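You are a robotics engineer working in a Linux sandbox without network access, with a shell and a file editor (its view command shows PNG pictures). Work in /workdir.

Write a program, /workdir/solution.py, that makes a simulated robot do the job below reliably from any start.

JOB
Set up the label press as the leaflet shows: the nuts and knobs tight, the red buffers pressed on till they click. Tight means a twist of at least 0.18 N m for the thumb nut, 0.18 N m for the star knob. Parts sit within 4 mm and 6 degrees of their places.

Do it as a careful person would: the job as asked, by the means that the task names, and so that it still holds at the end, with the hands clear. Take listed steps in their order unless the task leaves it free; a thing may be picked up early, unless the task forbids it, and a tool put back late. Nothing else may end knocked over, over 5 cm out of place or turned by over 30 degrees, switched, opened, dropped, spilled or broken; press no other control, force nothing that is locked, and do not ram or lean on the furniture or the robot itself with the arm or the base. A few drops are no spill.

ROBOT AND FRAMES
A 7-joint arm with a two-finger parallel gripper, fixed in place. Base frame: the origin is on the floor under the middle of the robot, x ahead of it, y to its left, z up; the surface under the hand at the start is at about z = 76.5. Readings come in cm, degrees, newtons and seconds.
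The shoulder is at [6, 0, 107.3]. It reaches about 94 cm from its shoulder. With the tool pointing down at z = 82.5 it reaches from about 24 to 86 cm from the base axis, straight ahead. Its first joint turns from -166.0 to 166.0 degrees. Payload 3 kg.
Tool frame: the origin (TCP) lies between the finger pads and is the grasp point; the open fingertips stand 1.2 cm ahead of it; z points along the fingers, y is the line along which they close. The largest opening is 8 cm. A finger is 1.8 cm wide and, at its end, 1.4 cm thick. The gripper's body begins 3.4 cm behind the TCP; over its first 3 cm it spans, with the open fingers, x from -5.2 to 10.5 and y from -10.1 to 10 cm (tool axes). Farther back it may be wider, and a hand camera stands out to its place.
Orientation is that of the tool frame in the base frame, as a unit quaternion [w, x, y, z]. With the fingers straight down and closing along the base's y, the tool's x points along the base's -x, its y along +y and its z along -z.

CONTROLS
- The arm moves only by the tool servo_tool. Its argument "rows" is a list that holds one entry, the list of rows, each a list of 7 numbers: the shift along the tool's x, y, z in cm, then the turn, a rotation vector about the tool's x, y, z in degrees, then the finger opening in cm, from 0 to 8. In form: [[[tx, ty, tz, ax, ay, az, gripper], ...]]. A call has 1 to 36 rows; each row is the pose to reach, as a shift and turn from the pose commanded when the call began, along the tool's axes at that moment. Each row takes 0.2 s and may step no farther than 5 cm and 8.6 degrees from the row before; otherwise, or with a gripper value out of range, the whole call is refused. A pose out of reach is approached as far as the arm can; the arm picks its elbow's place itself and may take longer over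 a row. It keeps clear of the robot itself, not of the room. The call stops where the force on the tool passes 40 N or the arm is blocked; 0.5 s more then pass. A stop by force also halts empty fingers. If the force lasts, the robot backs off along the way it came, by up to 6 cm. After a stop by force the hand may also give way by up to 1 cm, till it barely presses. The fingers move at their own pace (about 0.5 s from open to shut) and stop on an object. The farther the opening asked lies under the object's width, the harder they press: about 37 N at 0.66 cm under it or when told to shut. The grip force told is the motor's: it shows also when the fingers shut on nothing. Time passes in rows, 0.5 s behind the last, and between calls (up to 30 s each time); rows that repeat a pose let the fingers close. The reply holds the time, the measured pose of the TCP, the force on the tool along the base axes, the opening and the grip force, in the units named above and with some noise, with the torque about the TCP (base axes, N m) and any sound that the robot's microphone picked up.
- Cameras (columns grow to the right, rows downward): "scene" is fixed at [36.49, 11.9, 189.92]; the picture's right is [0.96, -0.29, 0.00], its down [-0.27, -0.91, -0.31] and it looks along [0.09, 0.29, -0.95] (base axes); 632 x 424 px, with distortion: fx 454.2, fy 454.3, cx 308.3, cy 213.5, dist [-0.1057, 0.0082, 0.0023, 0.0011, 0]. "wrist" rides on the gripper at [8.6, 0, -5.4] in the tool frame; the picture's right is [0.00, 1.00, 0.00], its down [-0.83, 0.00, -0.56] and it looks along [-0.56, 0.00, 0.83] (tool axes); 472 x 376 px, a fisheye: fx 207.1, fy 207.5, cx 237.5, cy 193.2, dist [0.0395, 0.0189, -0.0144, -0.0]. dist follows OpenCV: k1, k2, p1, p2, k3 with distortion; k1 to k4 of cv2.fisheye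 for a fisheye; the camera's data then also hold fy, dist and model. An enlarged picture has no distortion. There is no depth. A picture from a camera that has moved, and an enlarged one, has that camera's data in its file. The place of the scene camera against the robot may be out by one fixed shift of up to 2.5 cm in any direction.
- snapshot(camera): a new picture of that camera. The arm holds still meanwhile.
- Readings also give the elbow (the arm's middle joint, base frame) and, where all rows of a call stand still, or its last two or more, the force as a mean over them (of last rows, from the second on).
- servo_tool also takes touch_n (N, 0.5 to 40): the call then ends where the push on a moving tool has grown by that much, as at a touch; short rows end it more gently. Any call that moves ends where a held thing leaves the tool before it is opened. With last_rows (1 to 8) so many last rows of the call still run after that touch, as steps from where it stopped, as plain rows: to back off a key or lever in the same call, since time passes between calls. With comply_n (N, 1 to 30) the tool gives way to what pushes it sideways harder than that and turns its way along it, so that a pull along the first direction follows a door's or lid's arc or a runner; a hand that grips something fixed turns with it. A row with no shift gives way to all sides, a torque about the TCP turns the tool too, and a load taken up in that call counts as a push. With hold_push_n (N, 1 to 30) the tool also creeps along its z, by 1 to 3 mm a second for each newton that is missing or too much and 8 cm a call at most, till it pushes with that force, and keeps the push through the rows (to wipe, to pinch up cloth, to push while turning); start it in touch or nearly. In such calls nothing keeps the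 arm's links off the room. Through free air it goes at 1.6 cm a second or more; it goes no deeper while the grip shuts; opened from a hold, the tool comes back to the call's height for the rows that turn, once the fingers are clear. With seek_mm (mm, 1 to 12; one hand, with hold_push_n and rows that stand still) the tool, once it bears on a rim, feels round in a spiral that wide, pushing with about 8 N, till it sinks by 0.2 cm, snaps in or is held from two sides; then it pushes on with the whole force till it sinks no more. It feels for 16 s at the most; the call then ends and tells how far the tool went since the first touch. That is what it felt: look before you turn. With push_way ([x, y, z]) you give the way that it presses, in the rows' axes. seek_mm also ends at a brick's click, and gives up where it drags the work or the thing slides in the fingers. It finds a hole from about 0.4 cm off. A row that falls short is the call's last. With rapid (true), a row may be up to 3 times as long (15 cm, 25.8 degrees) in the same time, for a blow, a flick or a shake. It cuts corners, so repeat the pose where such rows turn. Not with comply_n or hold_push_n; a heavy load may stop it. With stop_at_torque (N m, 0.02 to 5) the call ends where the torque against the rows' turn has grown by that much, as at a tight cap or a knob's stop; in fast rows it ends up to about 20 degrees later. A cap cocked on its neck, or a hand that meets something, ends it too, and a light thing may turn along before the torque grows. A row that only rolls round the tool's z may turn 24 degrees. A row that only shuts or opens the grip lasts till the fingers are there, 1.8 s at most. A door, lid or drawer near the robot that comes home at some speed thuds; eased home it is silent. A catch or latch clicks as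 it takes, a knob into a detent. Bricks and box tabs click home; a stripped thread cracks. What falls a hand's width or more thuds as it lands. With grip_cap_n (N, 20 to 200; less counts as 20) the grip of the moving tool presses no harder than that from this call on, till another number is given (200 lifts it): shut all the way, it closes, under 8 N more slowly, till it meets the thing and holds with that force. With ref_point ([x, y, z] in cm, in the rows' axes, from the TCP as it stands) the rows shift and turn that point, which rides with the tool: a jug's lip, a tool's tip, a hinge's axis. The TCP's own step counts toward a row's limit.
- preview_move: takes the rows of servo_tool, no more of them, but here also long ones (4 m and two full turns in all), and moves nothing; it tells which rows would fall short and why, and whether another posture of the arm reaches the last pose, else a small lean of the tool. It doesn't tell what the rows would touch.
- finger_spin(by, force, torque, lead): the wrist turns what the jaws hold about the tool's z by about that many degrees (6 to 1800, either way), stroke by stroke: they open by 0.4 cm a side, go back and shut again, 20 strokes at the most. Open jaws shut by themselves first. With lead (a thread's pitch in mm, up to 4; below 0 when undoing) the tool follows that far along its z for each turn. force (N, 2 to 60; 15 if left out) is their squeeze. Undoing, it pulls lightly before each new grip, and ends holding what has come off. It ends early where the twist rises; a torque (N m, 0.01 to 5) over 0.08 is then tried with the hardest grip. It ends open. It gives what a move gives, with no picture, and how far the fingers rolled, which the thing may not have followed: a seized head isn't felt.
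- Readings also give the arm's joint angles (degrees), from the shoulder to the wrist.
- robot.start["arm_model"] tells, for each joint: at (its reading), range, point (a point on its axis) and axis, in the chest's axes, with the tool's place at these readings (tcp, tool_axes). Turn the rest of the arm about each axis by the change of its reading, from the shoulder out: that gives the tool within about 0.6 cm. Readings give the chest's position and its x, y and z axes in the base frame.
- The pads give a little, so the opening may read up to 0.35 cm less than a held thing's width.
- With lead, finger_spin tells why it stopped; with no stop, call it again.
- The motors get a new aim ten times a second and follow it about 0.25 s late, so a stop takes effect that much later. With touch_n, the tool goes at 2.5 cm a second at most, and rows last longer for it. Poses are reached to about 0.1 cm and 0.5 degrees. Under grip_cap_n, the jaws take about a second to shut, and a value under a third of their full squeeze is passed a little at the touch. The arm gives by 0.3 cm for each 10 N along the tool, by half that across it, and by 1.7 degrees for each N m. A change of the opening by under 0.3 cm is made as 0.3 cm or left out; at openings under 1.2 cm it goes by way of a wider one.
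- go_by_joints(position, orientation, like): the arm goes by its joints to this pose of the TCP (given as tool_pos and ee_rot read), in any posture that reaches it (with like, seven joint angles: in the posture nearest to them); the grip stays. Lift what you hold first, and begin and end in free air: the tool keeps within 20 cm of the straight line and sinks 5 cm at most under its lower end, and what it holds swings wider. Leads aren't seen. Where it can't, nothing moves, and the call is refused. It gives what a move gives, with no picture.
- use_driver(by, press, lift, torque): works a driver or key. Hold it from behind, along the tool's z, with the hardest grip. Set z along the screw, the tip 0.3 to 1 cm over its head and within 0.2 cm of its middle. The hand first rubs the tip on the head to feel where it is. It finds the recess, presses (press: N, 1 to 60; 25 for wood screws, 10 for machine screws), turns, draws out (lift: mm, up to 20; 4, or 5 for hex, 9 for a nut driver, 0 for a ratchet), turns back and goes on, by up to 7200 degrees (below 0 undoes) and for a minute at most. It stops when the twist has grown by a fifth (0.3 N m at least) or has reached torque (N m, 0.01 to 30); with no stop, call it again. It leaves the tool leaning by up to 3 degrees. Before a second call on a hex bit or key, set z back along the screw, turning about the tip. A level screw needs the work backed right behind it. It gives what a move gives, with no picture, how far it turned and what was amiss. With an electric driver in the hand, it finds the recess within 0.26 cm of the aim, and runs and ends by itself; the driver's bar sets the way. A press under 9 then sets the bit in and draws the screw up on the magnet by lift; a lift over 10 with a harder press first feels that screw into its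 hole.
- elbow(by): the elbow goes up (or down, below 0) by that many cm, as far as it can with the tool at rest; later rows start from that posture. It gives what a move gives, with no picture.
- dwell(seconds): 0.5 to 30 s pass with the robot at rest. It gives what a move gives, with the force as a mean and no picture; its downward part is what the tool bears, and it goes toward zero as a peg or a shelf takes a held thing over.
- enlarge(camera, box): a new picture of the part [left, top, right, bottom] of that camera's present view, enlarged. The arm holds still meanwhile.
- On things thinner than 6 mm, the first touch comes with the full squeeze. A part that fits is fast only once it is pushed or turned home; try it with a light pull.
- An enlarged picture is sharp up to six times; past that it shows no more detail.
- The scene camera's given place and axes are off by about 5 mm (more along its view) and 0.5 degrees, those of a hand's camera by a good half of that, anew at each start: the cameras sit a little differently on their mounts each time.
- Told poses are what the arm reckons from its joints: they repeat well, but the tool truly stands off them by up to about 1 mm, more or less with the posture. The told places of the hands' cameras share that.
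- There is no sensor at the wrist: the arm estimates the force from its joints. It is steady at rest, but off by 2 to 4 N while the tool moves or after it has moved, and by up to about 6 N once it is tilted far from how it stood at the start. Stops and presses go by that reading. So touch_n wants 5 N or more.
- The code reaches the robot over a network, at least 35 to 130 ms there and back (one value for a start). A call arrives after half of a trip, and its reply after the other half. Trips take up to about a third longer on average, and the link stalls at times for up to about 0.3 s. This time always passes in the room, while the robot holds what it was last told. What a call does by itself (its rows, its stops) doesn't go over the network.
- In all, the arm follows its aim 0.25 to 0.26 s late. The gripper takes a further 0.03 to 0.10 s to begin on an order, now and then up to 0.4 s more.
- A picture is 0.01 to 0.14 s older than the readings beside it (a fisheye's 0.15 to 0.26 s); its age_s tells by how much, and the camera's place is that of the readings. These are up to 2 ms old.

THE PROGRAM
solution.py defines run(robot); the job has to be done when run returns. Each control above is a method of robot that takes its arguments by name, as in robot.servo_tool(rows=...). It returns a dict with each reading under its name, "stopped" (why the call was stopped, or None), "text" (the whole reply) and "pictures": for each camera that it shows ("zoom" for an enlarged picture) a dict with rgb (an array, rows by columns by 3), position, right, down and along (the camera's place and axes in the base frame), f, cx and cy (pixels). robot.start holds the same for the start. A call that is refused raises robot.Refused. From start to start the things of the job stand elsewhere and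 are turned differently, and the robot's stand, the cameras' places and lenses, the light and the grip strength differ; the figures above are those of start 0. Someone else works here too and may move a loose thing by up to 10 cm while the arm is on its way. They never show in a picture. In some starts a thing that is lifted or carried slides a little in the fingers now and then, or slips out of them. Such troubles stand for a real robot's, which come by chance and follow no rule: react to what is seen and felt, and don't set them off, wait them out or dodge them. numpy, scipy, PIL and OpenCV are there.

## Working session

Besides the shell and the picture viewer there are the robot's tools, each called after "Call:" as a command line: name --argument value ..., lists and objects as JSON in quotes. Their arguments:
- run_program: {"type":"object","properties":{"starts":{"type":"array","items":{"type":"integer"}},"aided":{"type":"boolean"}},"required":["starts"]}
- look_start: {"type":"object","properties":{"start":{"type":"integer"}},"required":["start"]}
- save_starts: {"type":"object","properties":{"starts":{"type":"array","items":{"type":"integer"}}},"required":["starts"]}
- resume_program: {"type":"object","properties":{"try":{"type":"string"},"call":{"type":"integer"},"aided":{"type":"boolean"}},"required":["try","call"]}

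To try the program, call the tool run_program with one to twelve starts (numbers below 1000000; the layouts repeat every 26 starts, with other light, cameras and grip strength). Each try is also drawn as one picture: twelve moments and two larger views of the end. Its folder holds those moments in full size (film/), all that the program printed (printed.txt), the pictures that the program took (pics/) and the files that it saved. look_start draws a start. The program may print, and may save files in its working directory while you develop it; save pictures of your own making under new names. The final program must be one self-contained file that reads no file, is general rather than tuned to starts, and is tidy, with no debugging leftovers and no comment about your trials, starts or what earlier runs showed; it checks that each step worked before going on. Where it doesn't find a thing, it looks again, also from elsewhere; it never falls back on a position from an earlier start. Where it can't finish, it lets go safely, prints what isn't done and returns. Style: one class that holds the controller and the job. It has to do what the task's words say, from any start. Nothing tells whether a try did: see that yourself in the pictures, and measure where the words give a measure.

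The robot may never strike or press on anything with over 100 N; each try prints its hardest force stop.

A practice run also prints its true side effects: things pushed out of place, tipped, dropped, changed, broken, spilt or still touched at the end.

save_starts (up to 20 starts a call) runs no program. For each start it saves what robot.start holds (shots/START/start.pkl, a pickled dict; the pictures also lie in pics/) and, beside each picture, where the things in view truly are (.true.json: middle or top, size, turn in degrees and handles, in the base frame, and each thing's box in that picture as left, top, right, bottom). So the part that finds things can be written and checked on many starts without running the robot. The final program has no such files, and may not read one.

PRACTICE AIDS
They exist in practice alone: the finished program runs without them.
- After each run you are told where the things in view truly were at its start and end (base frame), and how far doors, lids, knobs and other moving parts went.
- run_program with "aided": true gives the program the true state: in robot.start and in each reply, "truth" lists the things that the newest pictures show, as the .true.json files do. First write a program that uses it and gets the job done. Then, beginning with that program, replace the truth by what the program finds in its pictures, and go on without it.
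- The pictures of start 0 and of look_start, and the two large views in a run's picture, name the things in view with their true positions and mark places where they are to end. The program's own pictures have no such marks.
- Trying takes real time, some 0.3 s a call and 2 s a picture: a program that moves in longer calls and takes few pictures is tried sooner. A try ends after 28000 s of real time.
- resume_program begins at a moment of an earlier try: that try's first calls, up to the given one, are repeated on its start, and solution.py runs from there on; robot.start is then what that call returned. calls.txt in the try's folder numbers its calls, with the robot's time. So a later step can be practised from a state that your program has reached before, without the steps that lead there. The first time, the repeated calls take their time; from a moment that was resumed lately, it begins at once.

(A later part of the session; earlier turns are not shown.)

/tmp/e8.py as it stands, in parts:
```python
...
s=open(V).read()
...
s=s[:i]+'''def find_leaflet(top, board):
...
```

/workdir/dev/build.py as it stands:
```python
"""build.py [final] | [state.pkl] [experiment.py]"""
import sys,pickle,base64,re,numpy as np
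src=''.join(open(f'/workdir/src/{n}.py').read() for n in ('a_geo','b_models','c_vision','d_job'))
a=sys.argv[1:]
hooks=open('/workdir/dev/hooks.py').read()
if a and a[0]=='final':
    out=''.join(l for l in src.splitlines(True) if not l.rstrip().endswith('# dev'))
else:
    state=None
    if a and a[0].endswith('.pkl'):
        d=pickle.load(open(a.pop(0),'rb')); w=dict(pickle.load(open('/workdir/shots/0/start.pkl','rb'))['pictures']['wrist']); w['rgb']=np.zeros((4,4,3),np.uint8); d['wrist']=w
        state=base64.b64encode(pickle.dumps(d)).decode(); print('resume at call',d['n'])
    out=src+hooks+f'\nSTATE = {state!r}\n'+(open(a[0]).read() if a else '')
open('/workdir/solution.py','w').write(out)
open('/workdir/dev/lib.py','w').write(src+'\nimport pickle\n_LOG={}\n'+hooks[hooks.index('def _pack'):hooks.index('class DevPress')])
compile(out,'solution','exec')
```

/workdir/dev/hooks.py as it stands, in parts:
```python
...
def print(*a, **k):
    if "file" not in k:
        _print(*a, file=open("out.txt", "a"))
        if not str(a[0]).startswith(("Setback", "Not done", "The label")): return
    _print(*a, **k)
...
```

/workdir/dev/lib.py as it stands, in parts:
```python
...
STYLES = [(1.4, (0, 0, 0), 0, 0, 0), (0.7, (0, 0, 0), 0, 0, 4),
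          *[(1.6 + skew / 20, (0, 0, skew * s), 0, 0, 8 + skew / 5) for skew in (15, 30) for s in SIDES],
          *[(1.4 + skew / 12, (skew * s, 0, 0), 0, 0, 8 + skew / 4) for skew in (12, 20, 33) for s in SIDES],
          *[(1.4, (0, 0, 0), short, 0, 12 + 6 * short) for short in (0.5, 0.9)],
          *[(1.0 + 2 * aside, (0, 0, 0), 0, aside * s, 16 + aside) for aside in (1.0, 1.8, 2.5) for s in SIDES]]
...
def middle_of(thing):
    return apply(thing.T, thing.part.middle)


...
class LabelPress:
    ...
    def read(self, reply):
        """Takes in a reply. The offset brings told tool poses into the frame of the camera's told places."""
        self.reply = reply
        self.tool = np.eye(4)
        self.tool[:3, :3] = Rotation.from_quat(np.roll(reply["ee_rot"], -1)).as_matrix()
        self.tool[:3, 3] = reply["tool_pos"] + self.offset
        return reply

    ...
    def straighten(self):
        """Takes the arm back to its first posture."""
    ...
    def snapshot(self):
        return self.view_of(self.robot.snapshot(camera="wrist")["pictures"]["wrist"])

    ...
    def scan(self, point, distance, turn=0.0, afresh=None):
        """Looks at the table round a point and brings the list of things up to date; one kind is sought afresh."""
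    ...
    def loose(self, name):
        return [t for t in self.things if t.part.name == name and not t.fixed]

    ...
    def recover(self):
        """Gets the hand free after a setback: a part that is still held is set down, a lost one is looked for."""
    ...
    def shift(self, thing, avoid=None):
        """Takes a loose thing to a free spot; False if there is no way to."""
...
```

```bash
cd /workdir && cat > dev/x12.py <<'E'
def experiment(job):
    job.offset = np.zeros(3); job.read(job.robot.start); job.snapshot()
    job.opening = 8.0; job.straighten()
    job.shunned = []
    every = list(STYLES)
    def fresh(name, near):
        th = min(job.loose(name), key=lambda t: np.linalg.norm(middle_of(t)[:2] - near))
        job.scan(middle_of(th), 20, 0, th.part)
        return min(job.loose(name), key=lambda t: np.linalg.norm(middle_of(t)[:2] - near))
    job.shift(fresh("peg", (56, 50)), np.array([61, 46, 75]))
    STYLES[:] = [s for s in every if abs(s[3]) > 1.5]
    for name, near in (("buffer", (61, 46)), ("knob", (80, 10)), ("clamp", (16, 41))):
        try:
            th = fresh(name, near); print("ASIDE", name, middle_of(th).round(1), th.quality)
            print("shifted", job.shift(th))
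        except RuntimeError as e:
            print("Setback", e); job.recover()
E
python3 dev/build.py runs/038_start193/state_479_step9.pkl dev/x12.py
```

```text
resume at call 479
```

Call:
resume_program --try "037_start193" --call 380 --aided true

```text
start 193: the program ran to its end; ended at 1002 s after 67 calls; force stops 0; side effects: none; picture: runs/039_start193/film.png
truly, at the start (base frame, cm): bearing block middle [60.5, 14.2, 76.0], turned 52.0 degrees; bearing strap middle [56.2, 24.4, 75.0], turned -49.0 degrees; guide peg middle [56.1, 50.6, 77.2], turned 5.0 degrees; bearing block middle [52.7, 13.7, 76.0], turned 44.0 degrees; bearing strap middle [68.7, 8.3, 75.0], turned 76.0 degrees; guide peg middle [77.2, 13.5, 77.2], turned -32.0 degrees; hinge arm middle [12.5, 61.9, 76.4], turned -11.0 degrees; label platen middle [68.8, 23.0, 75.3], turned -58.0 degrees; label screen middle [27.7, 80.3, 75.3], turned 63.0 degrees; screen clamp middle [16.2, 41.4, 75.0], turned 130.0 degrees; label squeegee middle [63.8, -1.2, 77.2], turned -127.0 degrees; sealed ink pot middle [82.3, 38.0, 76.6], turned -56.0 degrees; thumb nut middle [58.3, 6.8, 75.2], turned -124.0 degrees; rubber buffer middle [63.4, 44.7, 75.4], turned -143.0 degrees; thumb nut middle [36.2, 24.0, 75.2], turned -139.0 degrees; rubber buffer middle [80.8, 17.3, 75.4], turned 28.0 degrees
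truly, at the end (base frame, cm): bearing block middle [54.4, 42.4, 78.0], turned 135.0 degrees; bearing strap middle [54.5, 42.4, 80.0], turned -45.0 degrees; bearing block middle [42.4, 54.4, 78.0], turned 135.0 degrees; bearing strap middle [42.5, 54.4, 80.0], turned 135.0 degrees; hinge arm middle [46.5, 46.5, 79.6], turned -45.0 degrees; label platen middle [39.6, 39.6, 77.3], turned -45.0 degrees; label screen middle [27.7, 80.3, 75.3], turned 63.0 degrees; screen clamp middle [16.9, 58.2, 75.0], turned 150.0 degrees; sealed ink pot middle [82.3, 38.0, 76.6], turned -56.0 degrees; thumb nut middle [43.8, 55.8, 81.2], turned -73.0 degrees; rubber buffer middle [61.1, 45.9, 75.3], turned 30.0 degrees; thumb nut middle [55.8, 43.8, 81.2], turned -146.0 degrees; star knob middle [89.7, 17.1, 75.4], turned -73.0 degrees
Setback the buffer lies the other way up
```

```bash
cd /workdir; cut -c1-200 runs/039_start193/out.txt; export OMP_NUM_THREADS=1 OPENBLAS_NUM_THREADS=1; python3 dev/build.py final && python3 dev/tidy.py; diff final_037.py solution.py
```

```text
   straightened [64.0, -10.3, 4.8, 128.8, 0.7, 61.5, 68.3] None
  shifting peg
  pick peg tilt 0 roll -0 w 1.5 cost 0.0
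  confirm peg support 0.91 [0.01 0.05 0.  ] []
   width 1.42 grip 44.5 F [0.3, -1.2, -0.4] at [-0.02  0.    0.04]
   in hand 0.91 [-0.1   0.07 -0.01 -0.27 -0.27  0.  ] | free 0.96 [-0.07  0.06 -0.08] [-0.2 -1.6 -0. ] 
   lowered: gap 0.02 off [-0.02 -0.  ] [-0.1 -0.  -0.2] F [-2.4, -1.5, -1.2] 
ASIDE buffer [61.  45.8 75.2] 0.8538353323196739
  shifting buffer
  pick buffer tilt 10 roll -4 w 1.8 cost 26.7
  confirm buffer support 0.72 [0.09 0.03 0.73] [19, 20]
Setback the buffer lies the other way up
ASIDE knob [80.5  9.4 75.3] 0.9112911685472318
  shifting knob
  pick knob tilt 0 roll -79 w 2.8 cost 18.0
  confirm knob support 0.90 [ 0.04 -0.11 -0.11] [-157, -183]
   width 2.81 grip 44.1 F [0.2, -0.9, -0.4] at [-0.03 -0.    0.26]
   in hand 0.80 [ 0.17  0.02 -0.01 -0.7  -0.05  2.47] | free 0.81 [ 0.28  0.04 -0.08] [-1.4  0.1  2.6] 
   lowered: gap 0.03 off [0.04 0.01] [-0.4  0.2 -0.2] F [-0.4, -2.6, 1.1] 
shifted True
ASIDE clamp [16.1 41.3 74.9] 0.9983638743455497
  shifting clamp
  pick clamp tilt 10 roll 46 w 2.0 cost 19.7
  confirm clamp support 0.89 [ 0.02  0.05 -0.13] []
   width 2.06 grip 43.7 F [-0.8, -1.5, -0.1] at [-0.16  0.    1.07]
   in hand 0.51 [ 0.04  0.08 -0.01  0.1   0.21 -0.17] | free 0.60 [ 0.06  0.04 -0.26] [ 0.2 -2.   0.2] 
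   lowered: gap 0.36 off [ 0.11 -0.04] [ 0.1  0.2 -0. ] F [-0.3, -2.5, -0.6] 
shifted True
checked 1941 lines
421a422,426
> def axial_grip(height, depth):
>     """The grip by its two ends for a round thing that has fallen on its side."""
>     return grip((0, 0, height / 2), Z, height, depth, 5)
> 
> 
467c472
<          0, (OVER, ON_X), [grip((0, 0, 3.2), None, 4.2, 1.0)]),
---
>          0, (OVER, ON_X), [grip((0, 0, 3.2), None, 4.2, 1.0), axial_grip(4.18, 1.0)]),
473,474c478
<          [grip((0, 0, 3.3), None, 1.5, 0.75), grip((0, 0, 4.35), None, 1.5, 0.75, 2),
<           grip((0, 0, 2.7), Z, 5.4, 0.4, 5)]),
---
>          [grip((0, 0, 3.3), None, 1.5, 0.75), grip((0, 0, 4.35), None, 1.5, 0.75, 2), axial_grip(5.4, 0.4)]),
476c480,481
<          [grip((0, 0, 1.2), upright(0, 0, 0, yaw)[:3, 0], 2.8, 0.6) for yaw in range(0, 360, 72)]),
---
>          [grip((0, 0, 1.2), upright(0, 0, 0, yaw)[:3, 0], 2.8, 0.6) for yaw in range(0, 360, 72)]
>          + [axial_grip(1.8, 0.4)]),
478c483,484
<                       holes([(0, 0)], 0, 0.33)), "yellow", 0, (OVER, ON_X), [grip((0, 0, 1.0), None, 2.55, 0.5)]),
---
>                       holes([(0, 0)], 0, 0.33)), "yellow", 0, (OVER, ON_X),
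>          [grip((0, 0, 1.0), None, 2.55, 0.5), axial_grip(1.52, 0.4)]),
480c486
<          [grip((0, 0, 1.2), None, 1.6, 0.6), grip((0, 0, 0.6), None, 1.6, 0.6, 2)]),
---
>          [grip((0, 0, 1.2), None, 1.6, 0.6), grip((0, 0, 0.6), None, 1.6, 0.6, 2), axial_grip(1.8, 0.4)]),
931,935c937,942
< # of the grip an outstretched hand stays, and a penalty.
< STYLES = [(1.4, (0, 0, 0), 0, 0), (0.7, (0, 0, 0), 0, 4),
<           *[(1.6 + skew / 20, (0, 0, skew * s), 0, 8 + skew / 5) for skew in (15, 30) for s in SIDES],
<           *[(1.4 + skew / 12, (skew * s, 0, 0), 0, 8 + skew / 4) for skew in (12, 20, 33) for s in SIDES],
<           *[(1.4, (0, 0, 0), short, 12 + 6 * short) for short in (0.5, 0.9)]]
---
> # of the grip an outstretched hand stays, how far to one side of it the hand stands, and a penalty.
> STYLES = [(1.4, (0, 0, 0), 0, 0, 0), (0.7, (0, 0, 0), 0, 0, 4),
>           *[(1.6 + skew / 20, (0, 0, skew * s), 0, 0, 8 + skew / 5) for skew in (15, 30) for s in SIDES],
>           *[(1.4 + skew / 12, (skew * s, 0, 0), 0, 0, 8 + skew / 4) for skew in (12, 20, 33) for s in SIDES],
>           *[(1.4, (0, 0, 0), short, 0, 12 + 6 * short) for short in (0.5, 0.9)],
>           *[(1.0 + 2 * aside, (0, 0, 0), 0, aside * s, 16 + aside) for aside in (1.0, 1.8, 2.5) for s in SIDES]]
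1399c1406
<         """The ways to take a thing, the best first. A skewed grasp turns the thing as the fingers shut."""
---
>         """The ways to take a thing, the best first. The shutting fingers turn or slide it to their middle."""
1403c1410
<         for (spare, turn, short, penalty), hold in itertools.product(STYLES, thing.part.grips):
---
>         for (spare, turn, short, aside, penalty), hold in itertools.product(STYLES, thing.part.grips):
1405a1413,1414
>             if aside and (thing.part.name in TIPPY or hold.width + spare > 8):
>                 continue
1413,1414c1422,1424
<                 T, after = about(point, skew) @ about(point, slope * axes[:3, 0]) @ level, about(point, skew) @ thing.T
<                 jams = any(turn) and headroom(others, apply(after, thing.part.points)) < sunk
---
>                 nudge = pose(aside * axes[:3, 1]) @ about(point, skew)
>                 T, after = nudge @ about(point, slope * axes[:3, 0]) @ level, nudge @ thing.T
>                 jams = (any(turn) or aside) and headroom(others, apply(after, thing.part.points)) < sunk
1487c1497
<         on_end = part.period > 0 and abs(inside[1, 2]) > 0.9
---
>         on_end = part.period > 90 and abs(inside[1, 2]) > 0.9
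1540c1550
<             shifts = np.arange(length, 0, -1)[:, None] * upright(0, 0, 0, way)[:3, 0]
---
>             shifts = np.arange(length, 0, -1)[:, None] * upright(0, 0, 0, heading(self.board.T[:3, 0]) + way)[:3, 0]
1836,1845c1846,1848
<     def make_way(self, thing):
<         """Moves a part that can't be fitted from where it lies, or else one that is in its way."""
<         name, middle = thing.part.name, middle_of(thing)
<         others = sorted((t for t in self.things if t is not thing and not t.fixed and t.part.grips),
<                         key=lambda t: np.linalg.norm(corners_of(t) - middle, axis=1).min())
<         plan = self.plan_shift(thing)
<         if plan is None and self.ease(thing) > 8:
<             wanted = min(15, self.ease(thing) - 1)
<             blocking = next((others[:n] for n in range(1, 5) if self.ease(thing, others[:n]) < wanted), [])
<             thing, plan = next(((t, p) for t in blocking[::-1] if (p := self.plan_shift(t, middle))), (thing, None))
---
>     def shift(self, thing, avoid=None):
>         """Takes a loose thing to a free spot; False if there is no way to."""
>         plan = self.plan_shift(thing, avoid)
1850c1853,1869
<         elif not (name in TIPPY and self.grasps(thing, others)) and (plan := self.plan_drag(thing)):
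---
>         return plan is not None
> 
>     def make_way(self, thing):
>         """Moves a part that can't be fitted from where it lies, or else one that is in its way."""
>         def distance(other):
>             return np.linalg.norm(corners_of(other) - middle, axis=1).min()
> 
>         name, middle = thing.part.name, middle_of(thing)
>         others = sorted((t for t in self.things if t is not thing and not t.fixed and t.part.grips), key=distance)
>         if self.shift(thing):
>             return
>         eases = [self.ease(thing, others[:n]) for n in range(5)]
>         wanted = min(max(15, min(eases) + 1), eases[0] - 1)
>         blocking = others[:next((n for n, ease in enumerate(eases) if ease < wanted), 0)]
>         if eases[0] > 8 and any(self.shift(other, middle) for other in blocking[::-1]):
>             return
>         if not (name in TIPPY and self.grasps(thing, others)) and (plan := self.plan_drag(thing)):
1852c1871
<         else:
---
>         elif not any(self.shift(other, middle) for other in others if distance(other) < 14):
```

Call:
run_program --starts '[219,198,199,200,201,202,203,204,205,206,207,208]'

```text
start 219: the program ran to its end; ended at 1617 s after 737 calls; force stops 1, the hardest at 40 N; side effects: none; picture: runs/040_start219/film.png
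truly, at the start (base frame, cm): bearing block middle [60.5, 14.2, 76.0], turned 52.0 degrees; bearing strap middle [56.2, 24.5, 75.0], turned -49.0 degrees; guide peg middle [56.1, 50.7, 77.2], turned 5.0 degrees; bearing block middle [52.6, 13.7, 76.0], turned 44.0 degrees; bearing strap middle [68.7, 8.3, 75.0], turned 76.0 degrees; guide peg middle [77.2, 13.6, 77.2], turned -32.0 degrees; hinge arm middle [12.5, 61.9, 76.4], turned -11.0 degrees; label platen middle [68.8, 23.0, 75.3], turned -58.0 degrees; label screen middle [27.7, 80.3, 75.3], turned 63.0 degrees; screen clamp middle [16.1, 41.4, 75.0], turned 130.0 degrees; label squeegee middle [63.8, -1.1, 77.2], turned -127.0 degrees; sealed ink pot middle [82.2, 38.0, 76.6], turned -56.0 degrees; thumb nut middle [58.3, 6.9, 75.2], turned -124.0 degrees; rubber buffer middle [63.4, 44.7, 75.4], turned -143.0 degrees; thumb nut middle [36.2, 24.1, 75.2], turned -139.0 degrees; rubber buffer middle [80.8, 17.4, 75.4], turned 28.0 degrees
truly, at the end (base frame, cm): bearing block middle [42.4, 54.4, 78.0], turned 135.0 degrees; bearing strap middle [54.4, 42.5, 80.0], turned -45.0 degrees; guide peg middle [29.7, 45.2, 77.8], turned 34.0 degrees; bearing block middle [54.4, 42.4, 78.0], turned 135.0 degrees; bearing strap middle [42.4, 54.4, 80.0], turned 135.0 degrees; guide peg middle [45.1, 29.8, 77.8], turned -3.0 degrees; hinge arm middle [46.6, 46.6, 79.6], turned -45.0 degrees; label screen middle [39.5, 39.8, 79.2], turned -46.0 degrees; screen clamp middle [45.0, 44.9, 80.4], turned 134.0 degrees; label squeegee middle [50.3, 28.8, 79.2], turned -135.0 degrees; sealed ink pot middle [28.9, 50.5, 78.6], turned 4.0 degrees; thumb nut middle [43.7, 55.8, 81.2], turned 117.0 degrees; thumb nut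 middle [55.8, 43.8, 81.2], turned -5.0 degrees; star knob middle [47.4, 42.5, 81.8], turned 28.0 degrees; star knob middle [42.5, 47.5, 81.8], turned -108.0 degrees; peg stand middle [74.9, 30.4, 75.4], turned -45.0 degrees
Setback: the nut does not sit in its place
The label press is set up.

start 198: the program ran to its end; ended at 1510 s after 670 calls; force stops 0; side effects: none; picture: runs/040_start198/film.png
truly, at the start (base frame, cm): bearing block middle [51.7, 25.8, 76.0], turned 50.0 degrees; bearing strap middle [64.2, 30.4, 75.0], turned 0.0 degrees; guide peg middle [65.6, 48.9, 77.2], turned 23.0 degrees; bearing block middle [80.7, 27.8, 76.0], turned -13.0 degrees; bearing strap middle [60.8, 15.7, 75.0], turned 135.0 degrees; guide peg middle [58.1, 28.6, 77.2], turned 173.0 degrees; hinge arm middle [8.1, 69.5, 76.4], turned -47.0 degrees; label platen middle [55.6, 36.1, 75.3], turned -153.0 degrees; label screen middle [19.9, 80.3, 75.3], turned -52.0 degrees; screen clamp middle [-3.1, 65.6, 75.0], turned -53.0 degrees; label squeegee middle [77.6, 14.7, 77.2], turned -125.0 degrees; sealed ink pot middle [53.3, 55.5, 76.6], turned -150.0 degrees; thumb nut middle [65.4, 21.1, 75.2], turned 47.0 degrees; rubber buffer middle [57.5, 23.1, 75.4], turned -147.0 degrees; thumb nut middle [40.6, 23.2, 75.2], turned 105.0 degrees; rubber buffer middle [71.3, 19.5, 75.4], turned -38.0 degrees
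truly, at the end (base frame, cm): bearing block middle [47.4, 49.5, 78.0], turned 135.0 degrees; bearing strap middle [35.3, 61.5, 80.0], turned -45.0 degrees; guide peg middle [22.7, 52.2, 77.8], turned 53.0 degrees; bearing block middle [35.3, 61.5, 78.0], turned -45.0 degrees; bearing strap middle [47.4, 49.5, 80.0], turned 135.0 degrees; guide peg middle [38.0, 36.9, 77.8], turned -169.0 degrees; hinge arm middle [39.5, 53.6, 79.6], turned -45.0 degrees; label screen middle [32.6, 46.8, 79.1], turned -45.0 degrees; screen clamp middle [37.8, 52.0, 80.4], turned -45.0 degrees; label squeegee middle [43.2, 35.9, 79.2], turned -135.0 degrees; sealed ink pot middle [21.8, 57.3, 78.6], turned -119.0 degrees; thumb nut middle [36.7, 62.9, 81.2], turned -95.0 degrees; thumb nut middle [48.7, 50.9, 81.2], turned 162.0 degrees; star knob middle [40.3, 49.6, 81.8], turned -4.0 degrees; star knob middle [35.4, 54.5, 81.8], turned 100.0 degrees; peg stand middle [67.9, 37.5, 75.4], turned -45.0 degrees
Setback: the nut is not where it was
The label press is set up.

start 199: the program ran to its end; ended at 1577 s after 705 calls; force stops 0; side effects: none; picture: runs/040_start199/film.png
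truly, at the start (base frame, cm): bearing block middle [68.0, -8.4, 76.0], turned -88.0 degrees; bearing strap middle [67.8, 38.1, 75.0], turned 105.0 degrees; guide peg middle [60.9, 38.3, 75.2], turned 135.0 degrees; bearing block middle [61.8, 6.8, 76.0], turned 127.0 degrees; bearing strap middle [79.1, 0.8, 75.0], turned 139.0 degrees; guide peg middle [69.2, 4.3, 77.2], turned -124.0 degrees; hinge arm middle [15.6, 56.1, 76.4], turned -40.0 degrees; label platen middle [62.6, 21.6, 75.3], turned -126.0 degrees; label screen middle [24.4, 75.6, 75.3], turned 55.0 degrees; screen clamp middle [13.3, 44.8, 75.0], turned -72.0 degrees; label squeegee middle [88.5, 15.1, 77.2], turned 108.0 degrees; sealed ink pot middle [54.2, 49.9, 76.6], turned 80.0 degrees; thumb nut middle [57.2, 13.9, 75.2], turned -97.0 degrees; rubber buffer middle [57.4, 2.0, 75.4], turned 123.0 degrees; thumb nut middle [34.4, 20.4, 75.2], turned 134.0 degrees; rubber buffer middle [75.3, 8.3, 75.4], turned -170.0 degrees
truly, at the end (base frame, cm): bearing block middle [54.5, 35.4, 78.0], turned -45.0 degrees; bearing strap middle [42.5, 47.4, 80.0], turned 135.0 degrees; guide peg middle [29.8, 38.0, 77.8], turned 131.0 degrees; bearing block middle [42.4, 47.3, 78.0], turned 135.0 degrees; bearing strap middle [54.5, 35.4, 80.0], turned 135.0 degrees; guide peg middle [45.2, 22.7, 77.8], turned -101.0 degrees; hinge arm middle [46.6, 39.4, 79.6], turned -45.0 degrees; label screen middle [39.7, 32.5, 79.1], turned -45.0 degrees; screen clamp middle [45.0, 37.8, 80.4], turned -45.0 degrees; label squeegee middle [50.4, 21.7, 79.2], turned 45.0 degrees; sealed ink pot middle [28.9, 43.2, 78.6], turned 94.0 degrees; thumb nut middle [55.8, 36.7, 81.2], turned 3.0 degrees; thumb nut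 middle [43.8, 48.7, 81.2], turned 143.0 degrees; star knob middle [42.6, 40.3, 81.8], turned -75.0 degrees; star knob middle [47.5, 35.4, 81.8], turned -152.0 degrees; peg stand middle [75.0, 23.3, 75.4], turned -45.0 degrees
Setback: the block is not where it was
The label press is set up.

start 200: the program ran to its end; ended at 1632 s after 716 calls; force stops 5, the hardest at 40 N; side effects: none; picture: runs/040_start200/film.png
truly, at the start (base frame, cm): bearing block middle [43.9, 25.0, 76.0], turned -25.0 degrees; bearing strap middle [32.7, 20.0, 75.0], turned -72.0 degrees; guide peg middle [41.4, 57.1, 77.2], turned 161.0 degrees; bearing block middle [69.7, 43.7, 76.0], turned 111.0 degrees; bearing strap middle [50.0, 11.6, 75.0], turned -100.0 degrees; guide peg middle [47.3, 54.3, 77.2], turned 51.0 degrees; hinge arm middle [2.1, 67.5, 76.4], turned -44.0 degrees; label platen middle [55.3, 31.4, 75.3], turned -56.0 degrees; label screen middle [19.8, 83.8, 75.3], turned 2.0 degrees; screen clamp middle [-2.8, 60.5, 75.0], turned -25.0 degrees; label squeegee middle [65.9, 17.9, 77.2], turned -67.0 degrees; sealed ink pot middle [77.0, 32.8, 76.6], turned -163.0 degrees; thumb nut middle [73.3, 15.0, 75.2], turned 59.0 degrees; rubber buffer middle [76.0, 41.3, 75.4], turned 49.0 degrees; thumb nut middle [63.9, 10.1, 75.2], turned -59.0 degrees; rubber buffer middle [43.7, 17.3, 75.4], turned -109.0 degrees
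truly, at the end (base frame, cm): bearing block middle [43.8, 46.0, 78.0], turned -45.0 degrees; bearing strap middle [43.8, 45.9, 80.0], turned -45.0 degrees; guide peg middle [34.6, 33.4, 77.8], turned 146.0 degrees; bearing block middle [31.8, 57.9, 78.0], turned 135.0 degrees; bearing strap middle [31.8, 58.0, 80.0], turned 135.0 degrees; guide peg middle [19.2, 48.7, 77.8], turned 66.0 degrees; hinge arm middle [36.0, 50.1, 79.6], turned -45.0 degrees; label screen middle [29.0, 43.2, 79.1], turned -46.0 degrees; screen clamp middle [34.4, 48.5, 80.4], turned -46.0 degrees; label squeegee middle [39.7, 32.3, 79.2], turned 45.0 degrees; sealed ink pot middle [18.2, 53.8, 78.6], turned -118.0 degrees; thumb nut middle [45.2, 47.3, 81.2], turned -111.0 degrees; thumb nut middle [33.2, 59.3, 81.2], turned 84.0 degrees; star knob middle [31.9, 51.0, 81.8], turned -154.0 degrees; star knob middle [36.8, 46.0, 81.8], turned 63.0 degrees; peg stand middle [64.3, 33.9, 75.4], turned -45.0 degrees
Setback: the arm did not get where it was sent
Setback: the strap is not where it was
The label press is set up.

start 201: the program ran to its end; ended at 1732 s after 791 calls; force stops 0; side effects: none; picture: runs/040_start201/film.png
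truly, at the start (base frame, cm): bearing block middle [91.7, -22.8, 76.0], turned -8.0 degrees; bearing strap middle [53.6, -26.0, 75.0], turned 73.0 degrees; guide peg middle [75.2, 11.4, 75.2], turned 103.0 degrees; bearing block middle [43.7, -30.4, 76.0], turned -133.0 degrees; bearing strap middle [66.4, -34.7, 75.0], turned -70.0 degrees; guide peg middle [80.8, -32.6, 77.2], turned 3.0 degrees; hinge arm middle [52.7, 36.0, 76.4], turned -82.0 degrees; label platen middle [65.4, -23.4, 75.3], turned -120.0 degrees; label screen middle [74.1, 41.4, 75.3], turned -6.0 degrees; screen clamp middle [42.3, 49.7, 75.0], turned 97.0 degrees; label squeegee middle [79.9, -18.0, 77.2], turned 87.0 degrees; sealed ink pot middle [55.1, -42.0, 76.6], turned 145.0 degrees; thumb nut middle [65.7, -43.9, 75.2], turned 26.0 degrees; rubber buffer middle [73.9, -42.3, 75.4], turned -147.0 degrees; thumb nut middle [45.0, -19.9, 75.2], turned -151.0 degrees; rubber buffer middle [51.2, -19.8, 75.4], turned 15.0 degrees
truly, at the end (base frame, cm): bearing block middle [68.5, 13.5, 78.0], turned -90.0 degrees; bearing strap middle [68.5, -3.5, 80.0], turned 90.0 degrees; guide peg middle [53.0, 15.9, 77.8], turned -64.0 degrees; bearing block middle [68.5, -3.5, 78.0], turned -90.0 degrees; bearing strap middle [68.5, 13.5, 80.0], turned -90.0 degrees; guide peg middle [53.0, -5.9, 77.8], turned -41.0 degrees; hinge arm middle [65.8, 4.9, 79.6], turned -90.0 degrees; label screen middle [56.0, 4.9, 79.1], turned -91.0 degrees; screen clamp middle [63.6, 5.0, 80.4], turned 90.0 degrees; label squeegee middle [55.9, -10.2, 79.2], turned 0.0 degrees; sealed ink pot middle [56.0, 20.1, 78.6], turned -155.0 degrees; thumb nut middle [70.4, -3.5, 81.2], turned 51.0 degrees;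 thumb nut middle [70.4, 13.5, 81.2], turned -115.0 degrees; star knob middle [63.6, 1.4, 81.8], turned 128.0 degrees; star knob middle [63.6, 8.4, 81.8], turned 136.0 degrees; peg stand middle [74.5, -26.5, 75.4], turned -90.0 degrees
Setback: the nut slipped out of the fingers
Setback: row 1 steps farther than a row can; nothing moved
The label press is set up.

start 202: the program ran to its end; ended at 1468 s after 667 calls; force stops 1, the hardest at 40 N; side effects: none; picture: runs/040_start202/film.png
truly, at the start (base frame, cm): bearing block middle [60.0, 9.6, 76.0], turned -174.0 degrees; bearing strap middle [60.1, 21.7, 75.0], turned 134.0 degrees; guide peg middle [56.3, 47.1, 77.2], turned -133.0 degrees; bearing block middle [62.7, 2.8, 76.0], turned -51.0 degrees; bearing strap middle [50.8, 17.1, 75.0], turned 82.0 degrees; guide peg middle [70.5, 19.8, 75.2], turned -46.0 degrees; hinge arm middle [8.8, 59.8, 76.4], turned -45.0 degrees; label platen middle [73.9, 4.6, 75.3], turned 144.0 degrees; label screen middle [22.7, 71.3, 75.3], turned 48.0 degrees; screen clamp middle [2.8, 54.0, 75.0], turned -41.0 degrees; label squeegee middle [85.6, 30.7, 77.2], turned -116.0 degrees; sealed ink pot middle [78.5, 34.7, 76.6], turned -64.0 degrees; thumb nut middle [53.6, 1.3, 75.2], turned -94.0 degrees; rubber buffer middle [55.5, 23.5, 75.4], turned 127.0 degrees; thumb nut middle [77.7, 12.6, 75.2], turned -88.0 degrees; rubber buffer middle [50.3, 8.5, 75.4], turned -7.0 degrees
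truly, at the end (base frame, cm): bearing block middle [50.9, 38.9, 78.0], turned 135.0 degrees; bearing strap middle [50.9, 38.9, 80.0], turned 135.0 degrees; guide peg middle [41.6, 26.2, 77.8], turned -179.0 degrees; bearing block middle [38.9, 50.9, 78.0], turned -45.0 degrees; bearing strap middle [38.9, 50.9, 80.0], turned 135.0 degrees; guide peg middle [26.3, 41.6, 77.8], turned 19.0 degrees; hinge arm middle [43.1, 42.9, 79.6], turned -45.0 degrees; label screen middle [36.2, 36.1, 79.1], turned -46.0 degrees; screen clamp middle [41.6, 41.3, 80.4], turned -45.0 degrees; label squeegee middle [46.8, 25.3, 79.2], turned 45.0 degrees; sealed ink pot middle [25.4, 46.7, 78.6], turned -19.0 degrees; thumb nut middle [40.2, 52.3, 81.2], turned -13.0 degrees; thumb nut middle [52.3, 40.2, 81.2], turned -53.0 degrees; star knob middle [39.1, 43.8, 81.8], turned 147.0 degrees; star knob middle [44.0, 38.9, 81.8], turned 138.0 degrees; peg stand middle [70.7, 26.8, 75.4], turned -52.0 degrees
The label press is set up.

start 203: the program ran to its end; ended at 1574 s after 669 calls; force stops 0; side effects: none; picture: runs/040_start203/film.png
truly, at the start (base frame, cm): bearing block middle [46.5, 16.7, 76.0], turned -25.0 degrees; bearing strap middle [61.6, -8.5, 75.0], turned 162.0 degrees; guide peg middle [63.9, 37.5, 77.2], turned 177.0 degrees; bearing block middle [55.2, 6.3, 76.0], turned 100.0 degrees; bearing strap middle [74.4, -0.1, 75.0], turned -42.0 degrees; guide peg middle [40.4, 4.9, 77.2], turned 169.0 degrees; hinge arm middle [5.2, 54.8, 76.4], turned -50.0 degrees; label platen middle [80.3, 33.2, 75.3], turned 137.0 degrees; label screen middle [20.5, 74.6, 75.3], turned 155.0 degrees; screen clamp middle [0.5, 45.8,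 75.0], turned 116.0 degrees; label squeegee middle [54.6, 41.5, 77.2], turned -5.0 degrees; sealed ink pot middle [55.4, 25.7, 76.6], turned 7.0 degrees; thumb nut middle [65.9, -4.0, 75.2], turned 137.0 degrees; rubber buffer middle [54.0, -8.8, 75.4], turned 157.0 degrees; thumb nut middle [64.8, 16.1, 75.2], turned -70.0 degrees; rubber buffer middle [63.6, 7.1, 75.4], turned 93.0 degrees
truly, at the end (base frame, cm): bearing block middle [35.3, 47.4, 78.0], turned -45.0 degrees; bearing strap middle [35.3, 47.3, 80.0], turned -45.0 degrees; guide peg middle [22.7, 38.0, 77.8], turned -154.0 degrees; bearing block middle [47.4, 35.3, 78.0], turned 135.0 degrees; bearing strap middle [47.4, 35.3, 80.0], turned -45.0 degrees; guide peg middle [38.1, 22.7, 77.8], turned -168.0 degrees; hinge arm middle [39.6, 39.4, 79.6], turned -45.0 degrees; label screen middle [32.7, 32.5, 79.1], turned -46.0 degrees; screen clamp middle [38.0, 37.8, 80.4], turned 134.0 degrees; label squeegee middle [43.2, 21.7, 79.2], turned 45.0 degrees; sealed ink pot middle [21.9, 43.2, 78.6], turned 22.0 degrees; thumb nut middle [48.7, 36.7, 81.3], turned -90.0 degrees; thumb nut middle [36.7, 48.7, 81.2], turned -20.0 degrees; star knob middle [40.4, 35.3, 81.8], turned 160.0 degrees; star knob middle [35.5, 40.3, 81.8], turned 54.0 degrees; peg stand middle [67.9, 23.3, 75.4], turned -45.0 degrees
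The label press is set up.

start 204: the program ran to its end; ended at 1565 s after 699 calls; force stops 0; side effects: none; picture: runs/040_start204/film.png
truly, at the start (base frame, cm): bearing block middle [9.2, -45.5, 76.0], turned -143.0 degrees; bearing strap middle [-3.4, -54.3, 75.0], turned -127.0 degrees; guide peg middle [12.7, -72.7, 77.2], turned 3.0 degrees; bearing block middle [6.6, -71.6, 76.0], turned 141.0 degrees; bearing strap middle [32.6, -71.5, 75.0], turned 42.0 degrees; guide peg middle [5.7, -39.1, 77.2], turned 101.0 degrees; hinge arm middle [59.3, -4.1, 76.4], turned -133.0 degrees; label platen middle [20.2, -58.1, 75.3], turned -141.0 degrees; label screen middle [84.2, -21.3, 75.3], turned 7.0 degrees; screen clamp middle [41.2, -6.0, 75.0], turned 48.0 degrees; label squeegee middle [38.2, -69.7, 77.2], turned 151.0 degrees; sealed ink pot middle [12.7, -54.4, 76.6], turned -75.0 degrees; thumb nut middle [17.1, -48.5, 75.2], turned 18.0 degrees; rubber buffer middle [10.6, -39.4, 75.4], turned 124.0 degrees; thumb nut middle [14.9, -42.0, 75.2], turned 98.0 degrees; rubber buffer middle [4.0, -57.7, 75.4], turned 20.0 degrees
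truly, at the end (base frame, cm): bearing block middle [50.9, -31.8, 78.0], turned -135.0 degrees; bearing strap middle [38.8, -43.8, 80.0], turned -135.0 degrees; guide peg middle [41.6, -19.2, 77.8], turned 59.0 degrees; bearing block middle [38.8, -43.8, 78.0], turned -135.0 degrees; bearing strap middle [50.9, -31.9, 80.0], turned -135.0 degrees; guide peg middle [26.3, -34.6, 77.8], turned 124.0 degrees; hinge arm middle [43.0, -35.9, 79.6], turned -135.0 degrees; label screen middle [36.2, -29.0, 79.1], turned -135.0 degrees; screen clamp middle [41.4, -34.4, 80.4], turned 45.0 degrees; label squeegee middle [25.3, -39.6, 79.2], turned -45.0 degrees; sealed ink pot middle [46.7, -18.2, 78.6], turned -16.0 degrees; thumb nut middle [40.2, -45.2, 81.2], turned 37.0 degrees; thumb nut middle [52.3, -33.2, 81.2], turned 172.0 degrees; star knob middle [43.9, -31.9, 81.8], turned 76.0 degrees; star knob middle [39.0, -36.8, 81.8], turned -47.0 degrees; peg stand middle [26.9, -64.3, 75.4], turned -135.0 degrees
Setback: the platen slipped out of the fingers
The label press is set up.

start 205: the program ran to its end; ended at 1458 s after 666 calls; force stops 0; side effects: none; picture: runs/040_start205/film.png
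truly, at the start (base frame, cm): bearing block middle [33.8, 59.6, 76.0], turned 49.0 degrees; bearing strap middle [42.9, 12.4, 75.0], turned -62.0 degrees; guide peg middle [50.9, 51.3, 77.2], turned -69.0 degrees; bearing block middle [41.3, 21.1, 76.0], turned 24.0 degrees; bearing strap middle [52.6, 4.4, 75.0], turned -157.0 degrees; guide peg middle [52.5, 45.2, 77.2], turned -144.0 degrees; hinge arm middle [-2.8, 63.5, 76.4], turned -44.0 degrees; label platen middle [52.6, 28.9, 75.3], turned -47.0 degrees; label screen middle [15.4, 74.9, 75.3], turned 2.0 degrees; screen clamp middle [1.7, 45.4, 75.0], turned 122.0 degrees; label squeegee middle [74.7, 30.8, 77.2], turned -134.0 degrees; sealed ink pot middle [73.8, 40.7, 76.6], turned -51.0 degrees; thumb nut middle [59.3, 20.1, 75.2], turned 149.0 degrees; rubber buffer middle [70.2, 21.3, 75.4], turned 116.0 degrees; thumb nut middle [43.6, 28.1, 75.2], turned 99.0 degrees; rubber buffer middle [34.3, 13.3, 75.4], turned -86.0 degrees
truly, at the end (base frame, cm): bearing block middle [28.2, 54.5, 78.0], turned 135.0 degrees; bearing strap middle [28.3, 54.4, 80.0], turned -45.0 degrees; guide peg middle [15.7, 45.1, 77.8], turned -39.0 degrees; bearing block middle [40.4, 42.4, 78.0], turned -45.0 degrees; bearing strap middle [40.3, 42.4, 80.0], turned -45.0 degrees; guide peg middle [31.1, 29.8, 77.8], turned -169.0 degrees; hinge arm middle [32.4, 46.6, 79.6], turned -45.0 degrees; label screen middle [25.5, 39.7, 79.1], turned -45.0 degrees; screen clamp middle [30.8, 45.1, 80.4], turned 135.0 degrees; label squeegee middle [36.1, 28.8, 79.2], turned -136.0 degrees; sealed ink pot middle [14.8, 50.3, 78.6], turned -7.0 degrees; thumb nut middle [41.6, 43.8, 81.2], turned 179.0 degrees; thumb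 nut middle [29.6, 55.8, 81.2], turned -157.0 degrees; star knob middle [28.3, 47.5, 81.8], turned 34.0 degrees; star knob middle [33.3, 42.5, 81.8], turned -5.0 degrees; peg stand middle [60.8, 30.4, 75.4], turned -45.0 degrees
Setback: the strap is not where it was
The label press is set up.

start 206: the program ran to its end; ended at 1577 s after 693 calls; force stops 0; side effects: none; picture: runs/040_start206/film.png
truly, at the start (base frame, cm): bearing block middle [63.9, 36.2, 76.0], turned -153.0 degrees; bearing strap middle [63.8, -11.1, 75.0], turned -135.0 degrees; guide peg middle [53.3, 17.4, 77.2], turned -38.0 degrees; bearing block middle [84.0, 12.5, 76.0], turned -46.0 degrees; bearing strap middle [60.6, 1.8, 75.0], turned -136.0 degrees; guide peg middle [87.0, 19.4, 77.2], turned 74.0 degrees; hinge arm middle [15.1, 54.0, 76.4], turned -45.0 degrees; label platen middle [69.3, 19.6, 75.3], turned -46.0 degrees; label screen middle [28.4, 67.7, 75.3], turned -56.0 degrees; screen clamp middle [1.6, 53.4, 75.0], turned 161.0 degrees; label squeegee middle [64.0, 6.4, 77.2], turned 132.0 degrees; sealed ink pot middle [52.1, 6.6, 76.6], turned 55.0 degrees; thumb nut middle [58.7, -3.9, 75.2], turned 120.0 degrees; rubber buffer middle [46.1, 7.9, 75.4], turned -129.0 degrees; thumb nut middle [74.2, 5.9, 75.2], turned -109.0 degrees; rubber buffer middle [74.6, -2.3, 75.4], turned -99.0 degrees
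truly, at the end (base frame, cm): bearing block middle [54.4, 35.3, 78.0], turned 135.0 degrees; bearing strap middle [54.4, 35.3, 80.0], turned -45.0 degrees; guide peg middle [45.2, 22.7, 77.8], turned -22.0 degrees; bearing block middle [42.4, 47.4, 78.0], turned -45.0 degrees; bearing strap middle [42.4, 47.4, 80.0], turned 135.0 degrees; guide peg middle [29.8, 38.0, 77.8], turned 149.0 degrees; hinge arm middle [46.5, 39.5, 79.6], turned -45.0 degrees; label screen middle [39.6, 32.6, 79.2], turned -45.0 degrees; screen clamp middle [45.0, 37.9, 80.4], turned 135.0 degrees; label squeegee middle [50.3, 21.7, 79.2], turned -135.0 degrees; sealed ink pot middle [28.9, 43.2, 78.6], turned 115.0 degrees; thumb nut middle [43.8, 48.7, 81.2], turned -114.0 degrees; thumb nut middle [55.8, 36.7, 81.3], turned -4.0 degrees; star knob middle [47.4, 35.4, 81.8], turned 85.0 degrees; star knob middle [42.5, 40.4, 81.8], turned -26.0 degrees; peg stand middle [74.9, 23.4, 75.4], turned -45.0 degrees
The label press is set up.

start 207: the program ran to its end; ended at 1630 s after 733 calls; force stops 0; side effects: none; picture: runs/040_start207/film.png
truly, at the start (base frame, cm): bearing block middle [68.4, 17.8, 76.0], turned -93.0 degrees; bearing strap middle [55.8, 21.1, 75.0], turned 45.0 degrees; guide peg middle [49.7, 4.4, 77.2], turned 86.0 degrees; bearing block middle [49.2, 51.4, 76.0], turned 132.0 degrees; bearing strap middle [61.3, 14.1, 75.0], turned -38.0 degrees; guide peg middle [61.9, 7.5, 77.2], turned 128.0 degrees; hinge arm middle [6.7, 58.7, 76.4], turned -49.0 degrees; label platen middle [60.5, 27.2, 75.3], turned -45.0 degrees; label screen middle [13.7, 83.2, 75.3], turned -19.0 degrees; screen clamp middle [15.5, 36.2,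 75.0], turned -38.0 degrees; label squeegee middle [55.9, 1.7, 77.2], turned -107.0 degrees; sealed ink pot middle [72.5, 36.3, 76.6], turned -131.0 degrees; thumb nut middle [78.4, 20.5, 75.2], turned -47.0 degrees; rubber buffer middle [71.1, 3.8, 75.4], turned 117.0 degrees; thumb nut middle [49.5, 14.4, 75.2], turned 171.0 degrees; rubber buffer middle [47.1, 8.0, 75.4], turned 63.0 degrees
truly, at the end (base frame, cm): bearing block middle [47.4, 42.4, 78.0], turned -45.0 degrees; bearing strap middle [47.4, 42.4, 80.0], turned 135.0 degrees; guide peg middle [22.7, 45.1, 77.8], turned 147.0 degrees; bearing block middle [35.3, 54.4, 78.0], turned 135.0 degrees; bearing strap middle [35.4, 54.5, 80.0], turned -46.0 degrees; guide peg middle [38.1, 29.8, 77.8], turned 158.0 degrees; hinge arm middle [39.5, 46.5, 79.6], turned -45.0 degrees; label screen middle [32.6, 39.7, 79.1], turned -46.0 degrees; screen clamp middle [38.0, 44.9, 80.4], turned -46.0 degrees; label squeegee middle [43.3, 28.7, 79.2], turned -135.0 degrees; sealed ink pot middle [21.7, 50.3, 78.6], turned -86.0 degrees; thumb nut middle [48.7, 43.8, 81.2], turned -31.0 degrees; thumb nut middle [36.7, 55.8, 81.2], turned -105.0 degrees; star knob middle [40.4, 42.4, 81.8], turned -74.0 degrees; star knob middle [35.5, 47.4, 81.8], turned -102.0 degrees; peg stand middle [67.9, 30.4, 75.4], turned -45.0 degrees
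Setback: the block is not where it was
Setback: the nut slipped out of the fingers
Setback: the nut is not where it was
Setback: the nut slipped out of the fingers
The label press is set up.

start 208: the program ran to its end; ended at 1580 s after 708 calls; force stops 0; side effects: none; picture: runs/040_start208/film.png
truly, at the start (base frame, cm): bearing block middle [61.4, 51.8, 76.0], turned 68.0 degrees; bearing strap middle [69.8, 1.9, 75.0], turned -103.0 degrees; guide peg middle [64.8, 32.5, 77.2], turned -33.0 degrees; bearing block middle [66.7, 23.2, 76.0], turned -10.0 degrees; bearing strap middle [86.8, 35.6, 75.0], turned 89.0 degrees; guide peg middle [47.4, 61.1, 77.2], turned -95.0 degrees; hinge arm middle [6.4, 70.4, 76.4], turned -52.0 degrees; label platen middle [57.2, 26.9, 75.3], turned 56.0 degrees; label screen middle [23.5, 83.1, 75.3], turned -115.0 degrees; screen clamp middle [7.3, 55.9, 75.0], turned -66.0 degrees; label squeegee middle [70.1, 15.9, 77.2], turned -149.0 degrees; sealed ink pot middle [72.2, 44.7, 76.6], turned 18.0 degrees; thumb nut middle [22.1, 38.2, 75.2], turned 50.0 degrees; rubber buffer middle [31.0, 29.9, 75.4], turned 84.0 degrees; thumb nut middle [77.6, 7.0, 75.2], turned -170.0 degrees; rubber buffer middle [45.1, 21.1, 75.4], turned 155.0 degrees
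truly, at the end (base frame, cm): bearing block middle [50.9, 45.9, 78.0], turned 135.0 degrees; bearing strap middle [50.9, 45.9, 80.0], turned -45.0 degrees; guide peg middle [41.6, 33.3, 77.8], turned -18.0 degrees; bearing block middle [38.9, 57.9, 78.0], turned -45.0 degrees; bearing strap middle [38.9, 58.0, 80.0], turned -45.0 degrees; guide peg middle [26.2, 48.7, 77.8], turned -79.0 degrees; hinge arm middle [43.1, 50.0, 79.6], turned -45.0 degrees; label screen middle [36.1, 43.2, 79.1], turned -45.0 degrees; screen clamp middle [41.6, 48.4, 80.4], turned -45.0 degrees; label squeegee middle [46.8, 32.3, 79.2], turned -136.0 degrees; sealed ink pot middle [25.4, 53.9, 78.6], turned 48.0 degrees; thumb nut middle [40.2, 59.3, 81.2], turned 48.0 degrees; thumb nut middle [52.3, 47.3, 81.2], turned -146.0 degrees; star knob middle [44.0, 45.9, 81.8], turned 12.0 degrees; star knob middle [39.0, 50.9, 81.8], turned -169.0 degrees; peg stand middle [71.4, 33.9, 75.4], turned -45.0 degrees
Setback: the arm slipped out of the fingers
Setback: the strap slipped out of the fingers
The label press is set up.
```

```bash
cd /workdir && cp solution.py final_040.py && rm -rf src_bak_040 && cp -r src src_bak_040 && cmp solution.py runs/040_start208/solution.py && echo same; echo 200; grep -n -i -B2 -A2 'stop\|refus' runs/040_start200/calls.txt | cut -c1-200 | head -80; echo 201; grep -n -i -B6 -A4 'refus\|farther' runs/040_start201/calls.txt | cut -c1-200 | head -40; head -5 runs/040_start201/calls.txt; cat runs/040_start200/printed.txt runs/040_start201/printed.txt
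```

```text
same
200
201
1 0.1 s snapshot
2 0.5 s preview_move
3 4.7 s servo_tool
4 4.9 s snapshot
5 8.7 s servo_tool
Setback: the arm did not get where it was sent
Setback: the strap is not where it was
The label press is set up.
Setback: the nut slipped out of the fingers
Setback: row 1 steps farther than a row can; nothing moved
The label press is set up.
```

View /workdir/runs/040_start200/film.png

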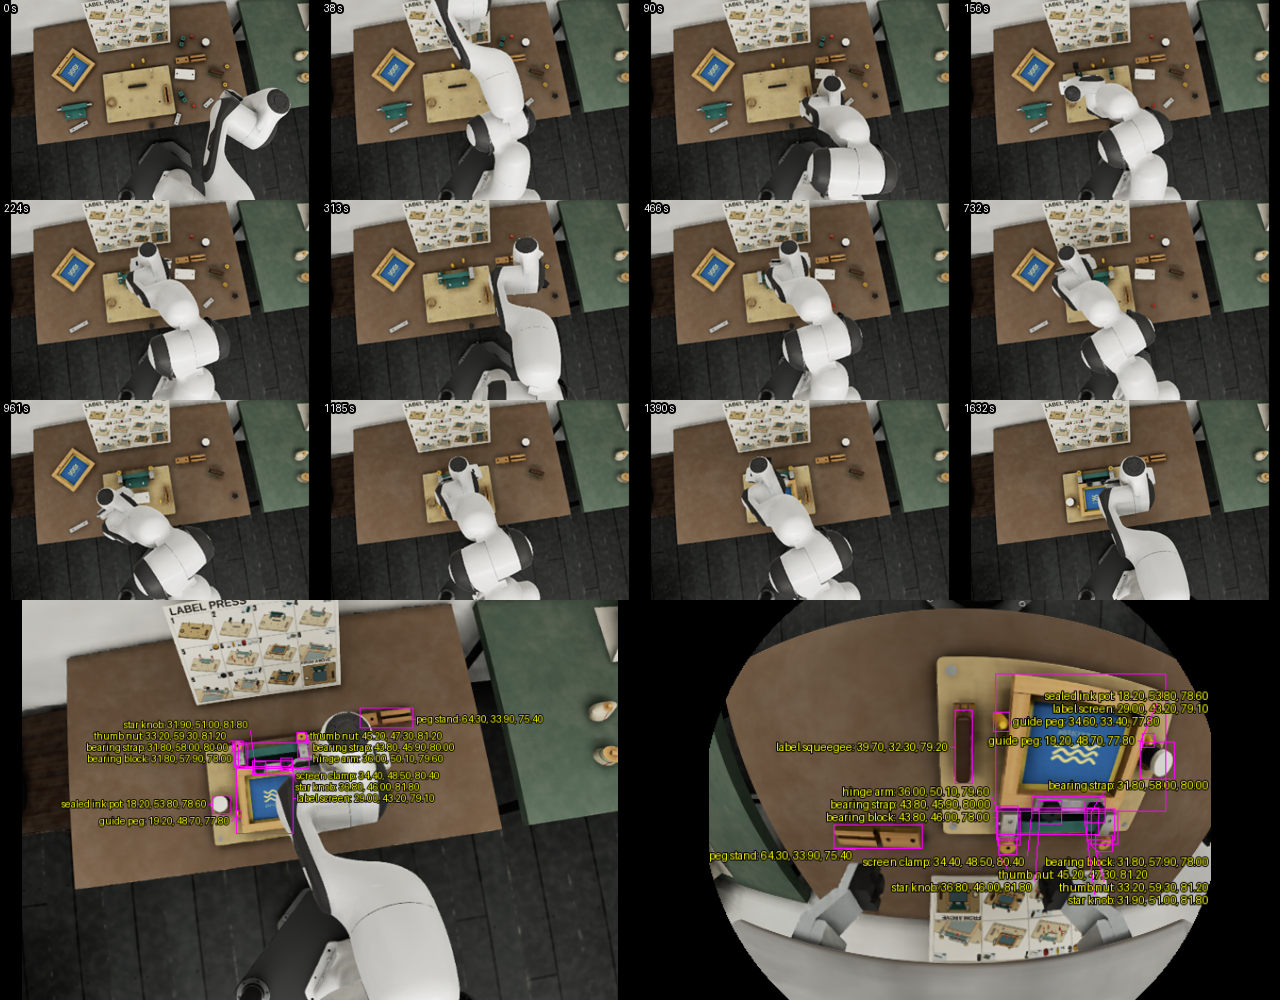

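```bash
cd /workdir && python3 dev/tidy.py; grep -n 'open(\|pickle\|# dev\|truth\|imwrite\|print(\|^import\|^from\|^class' solution.py; echo ---; grep -n -i '#.*\(start [0-9]\|trial\|earlier\|run [0-9]\|debug\|todo\)' solution.py; head -16 solution.py; cmp solution.py runs/040_start208/solution.py && echo "solution.py is the file that ran"
```

```text
checked 1941 lines
1:import contextlib
2:import functools
3:import itertools
4:from types import SimpleNamespace as Record
6:import cv2
7:import numpy as np
8:from scipy.spatial import ConvexHull
9:from scipy.spatial.transform import Rotation
1008:class LabelPress:
1916:                print("Setback:", trouble)
1937:        print("Not done: " + ", ".join(left) if left else "The label press is set up.")
---
import contextlib
import functools
import itertools
from types import SimpleNamespace as Record

import cv2
import numpy as np
from scipy.spatial import ConvexHull
from scipy.spatial.transform import Rotation

# ---------------------------------------------------------------- frames
# Lengths are in cm and angles in degrees. A pose is a 4 x 4 matrix.


def pose(shift=(0, 0, 0), turn=(0, 0, 0)):
    out = np.eye(4)
solution.py is the file that ran
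```

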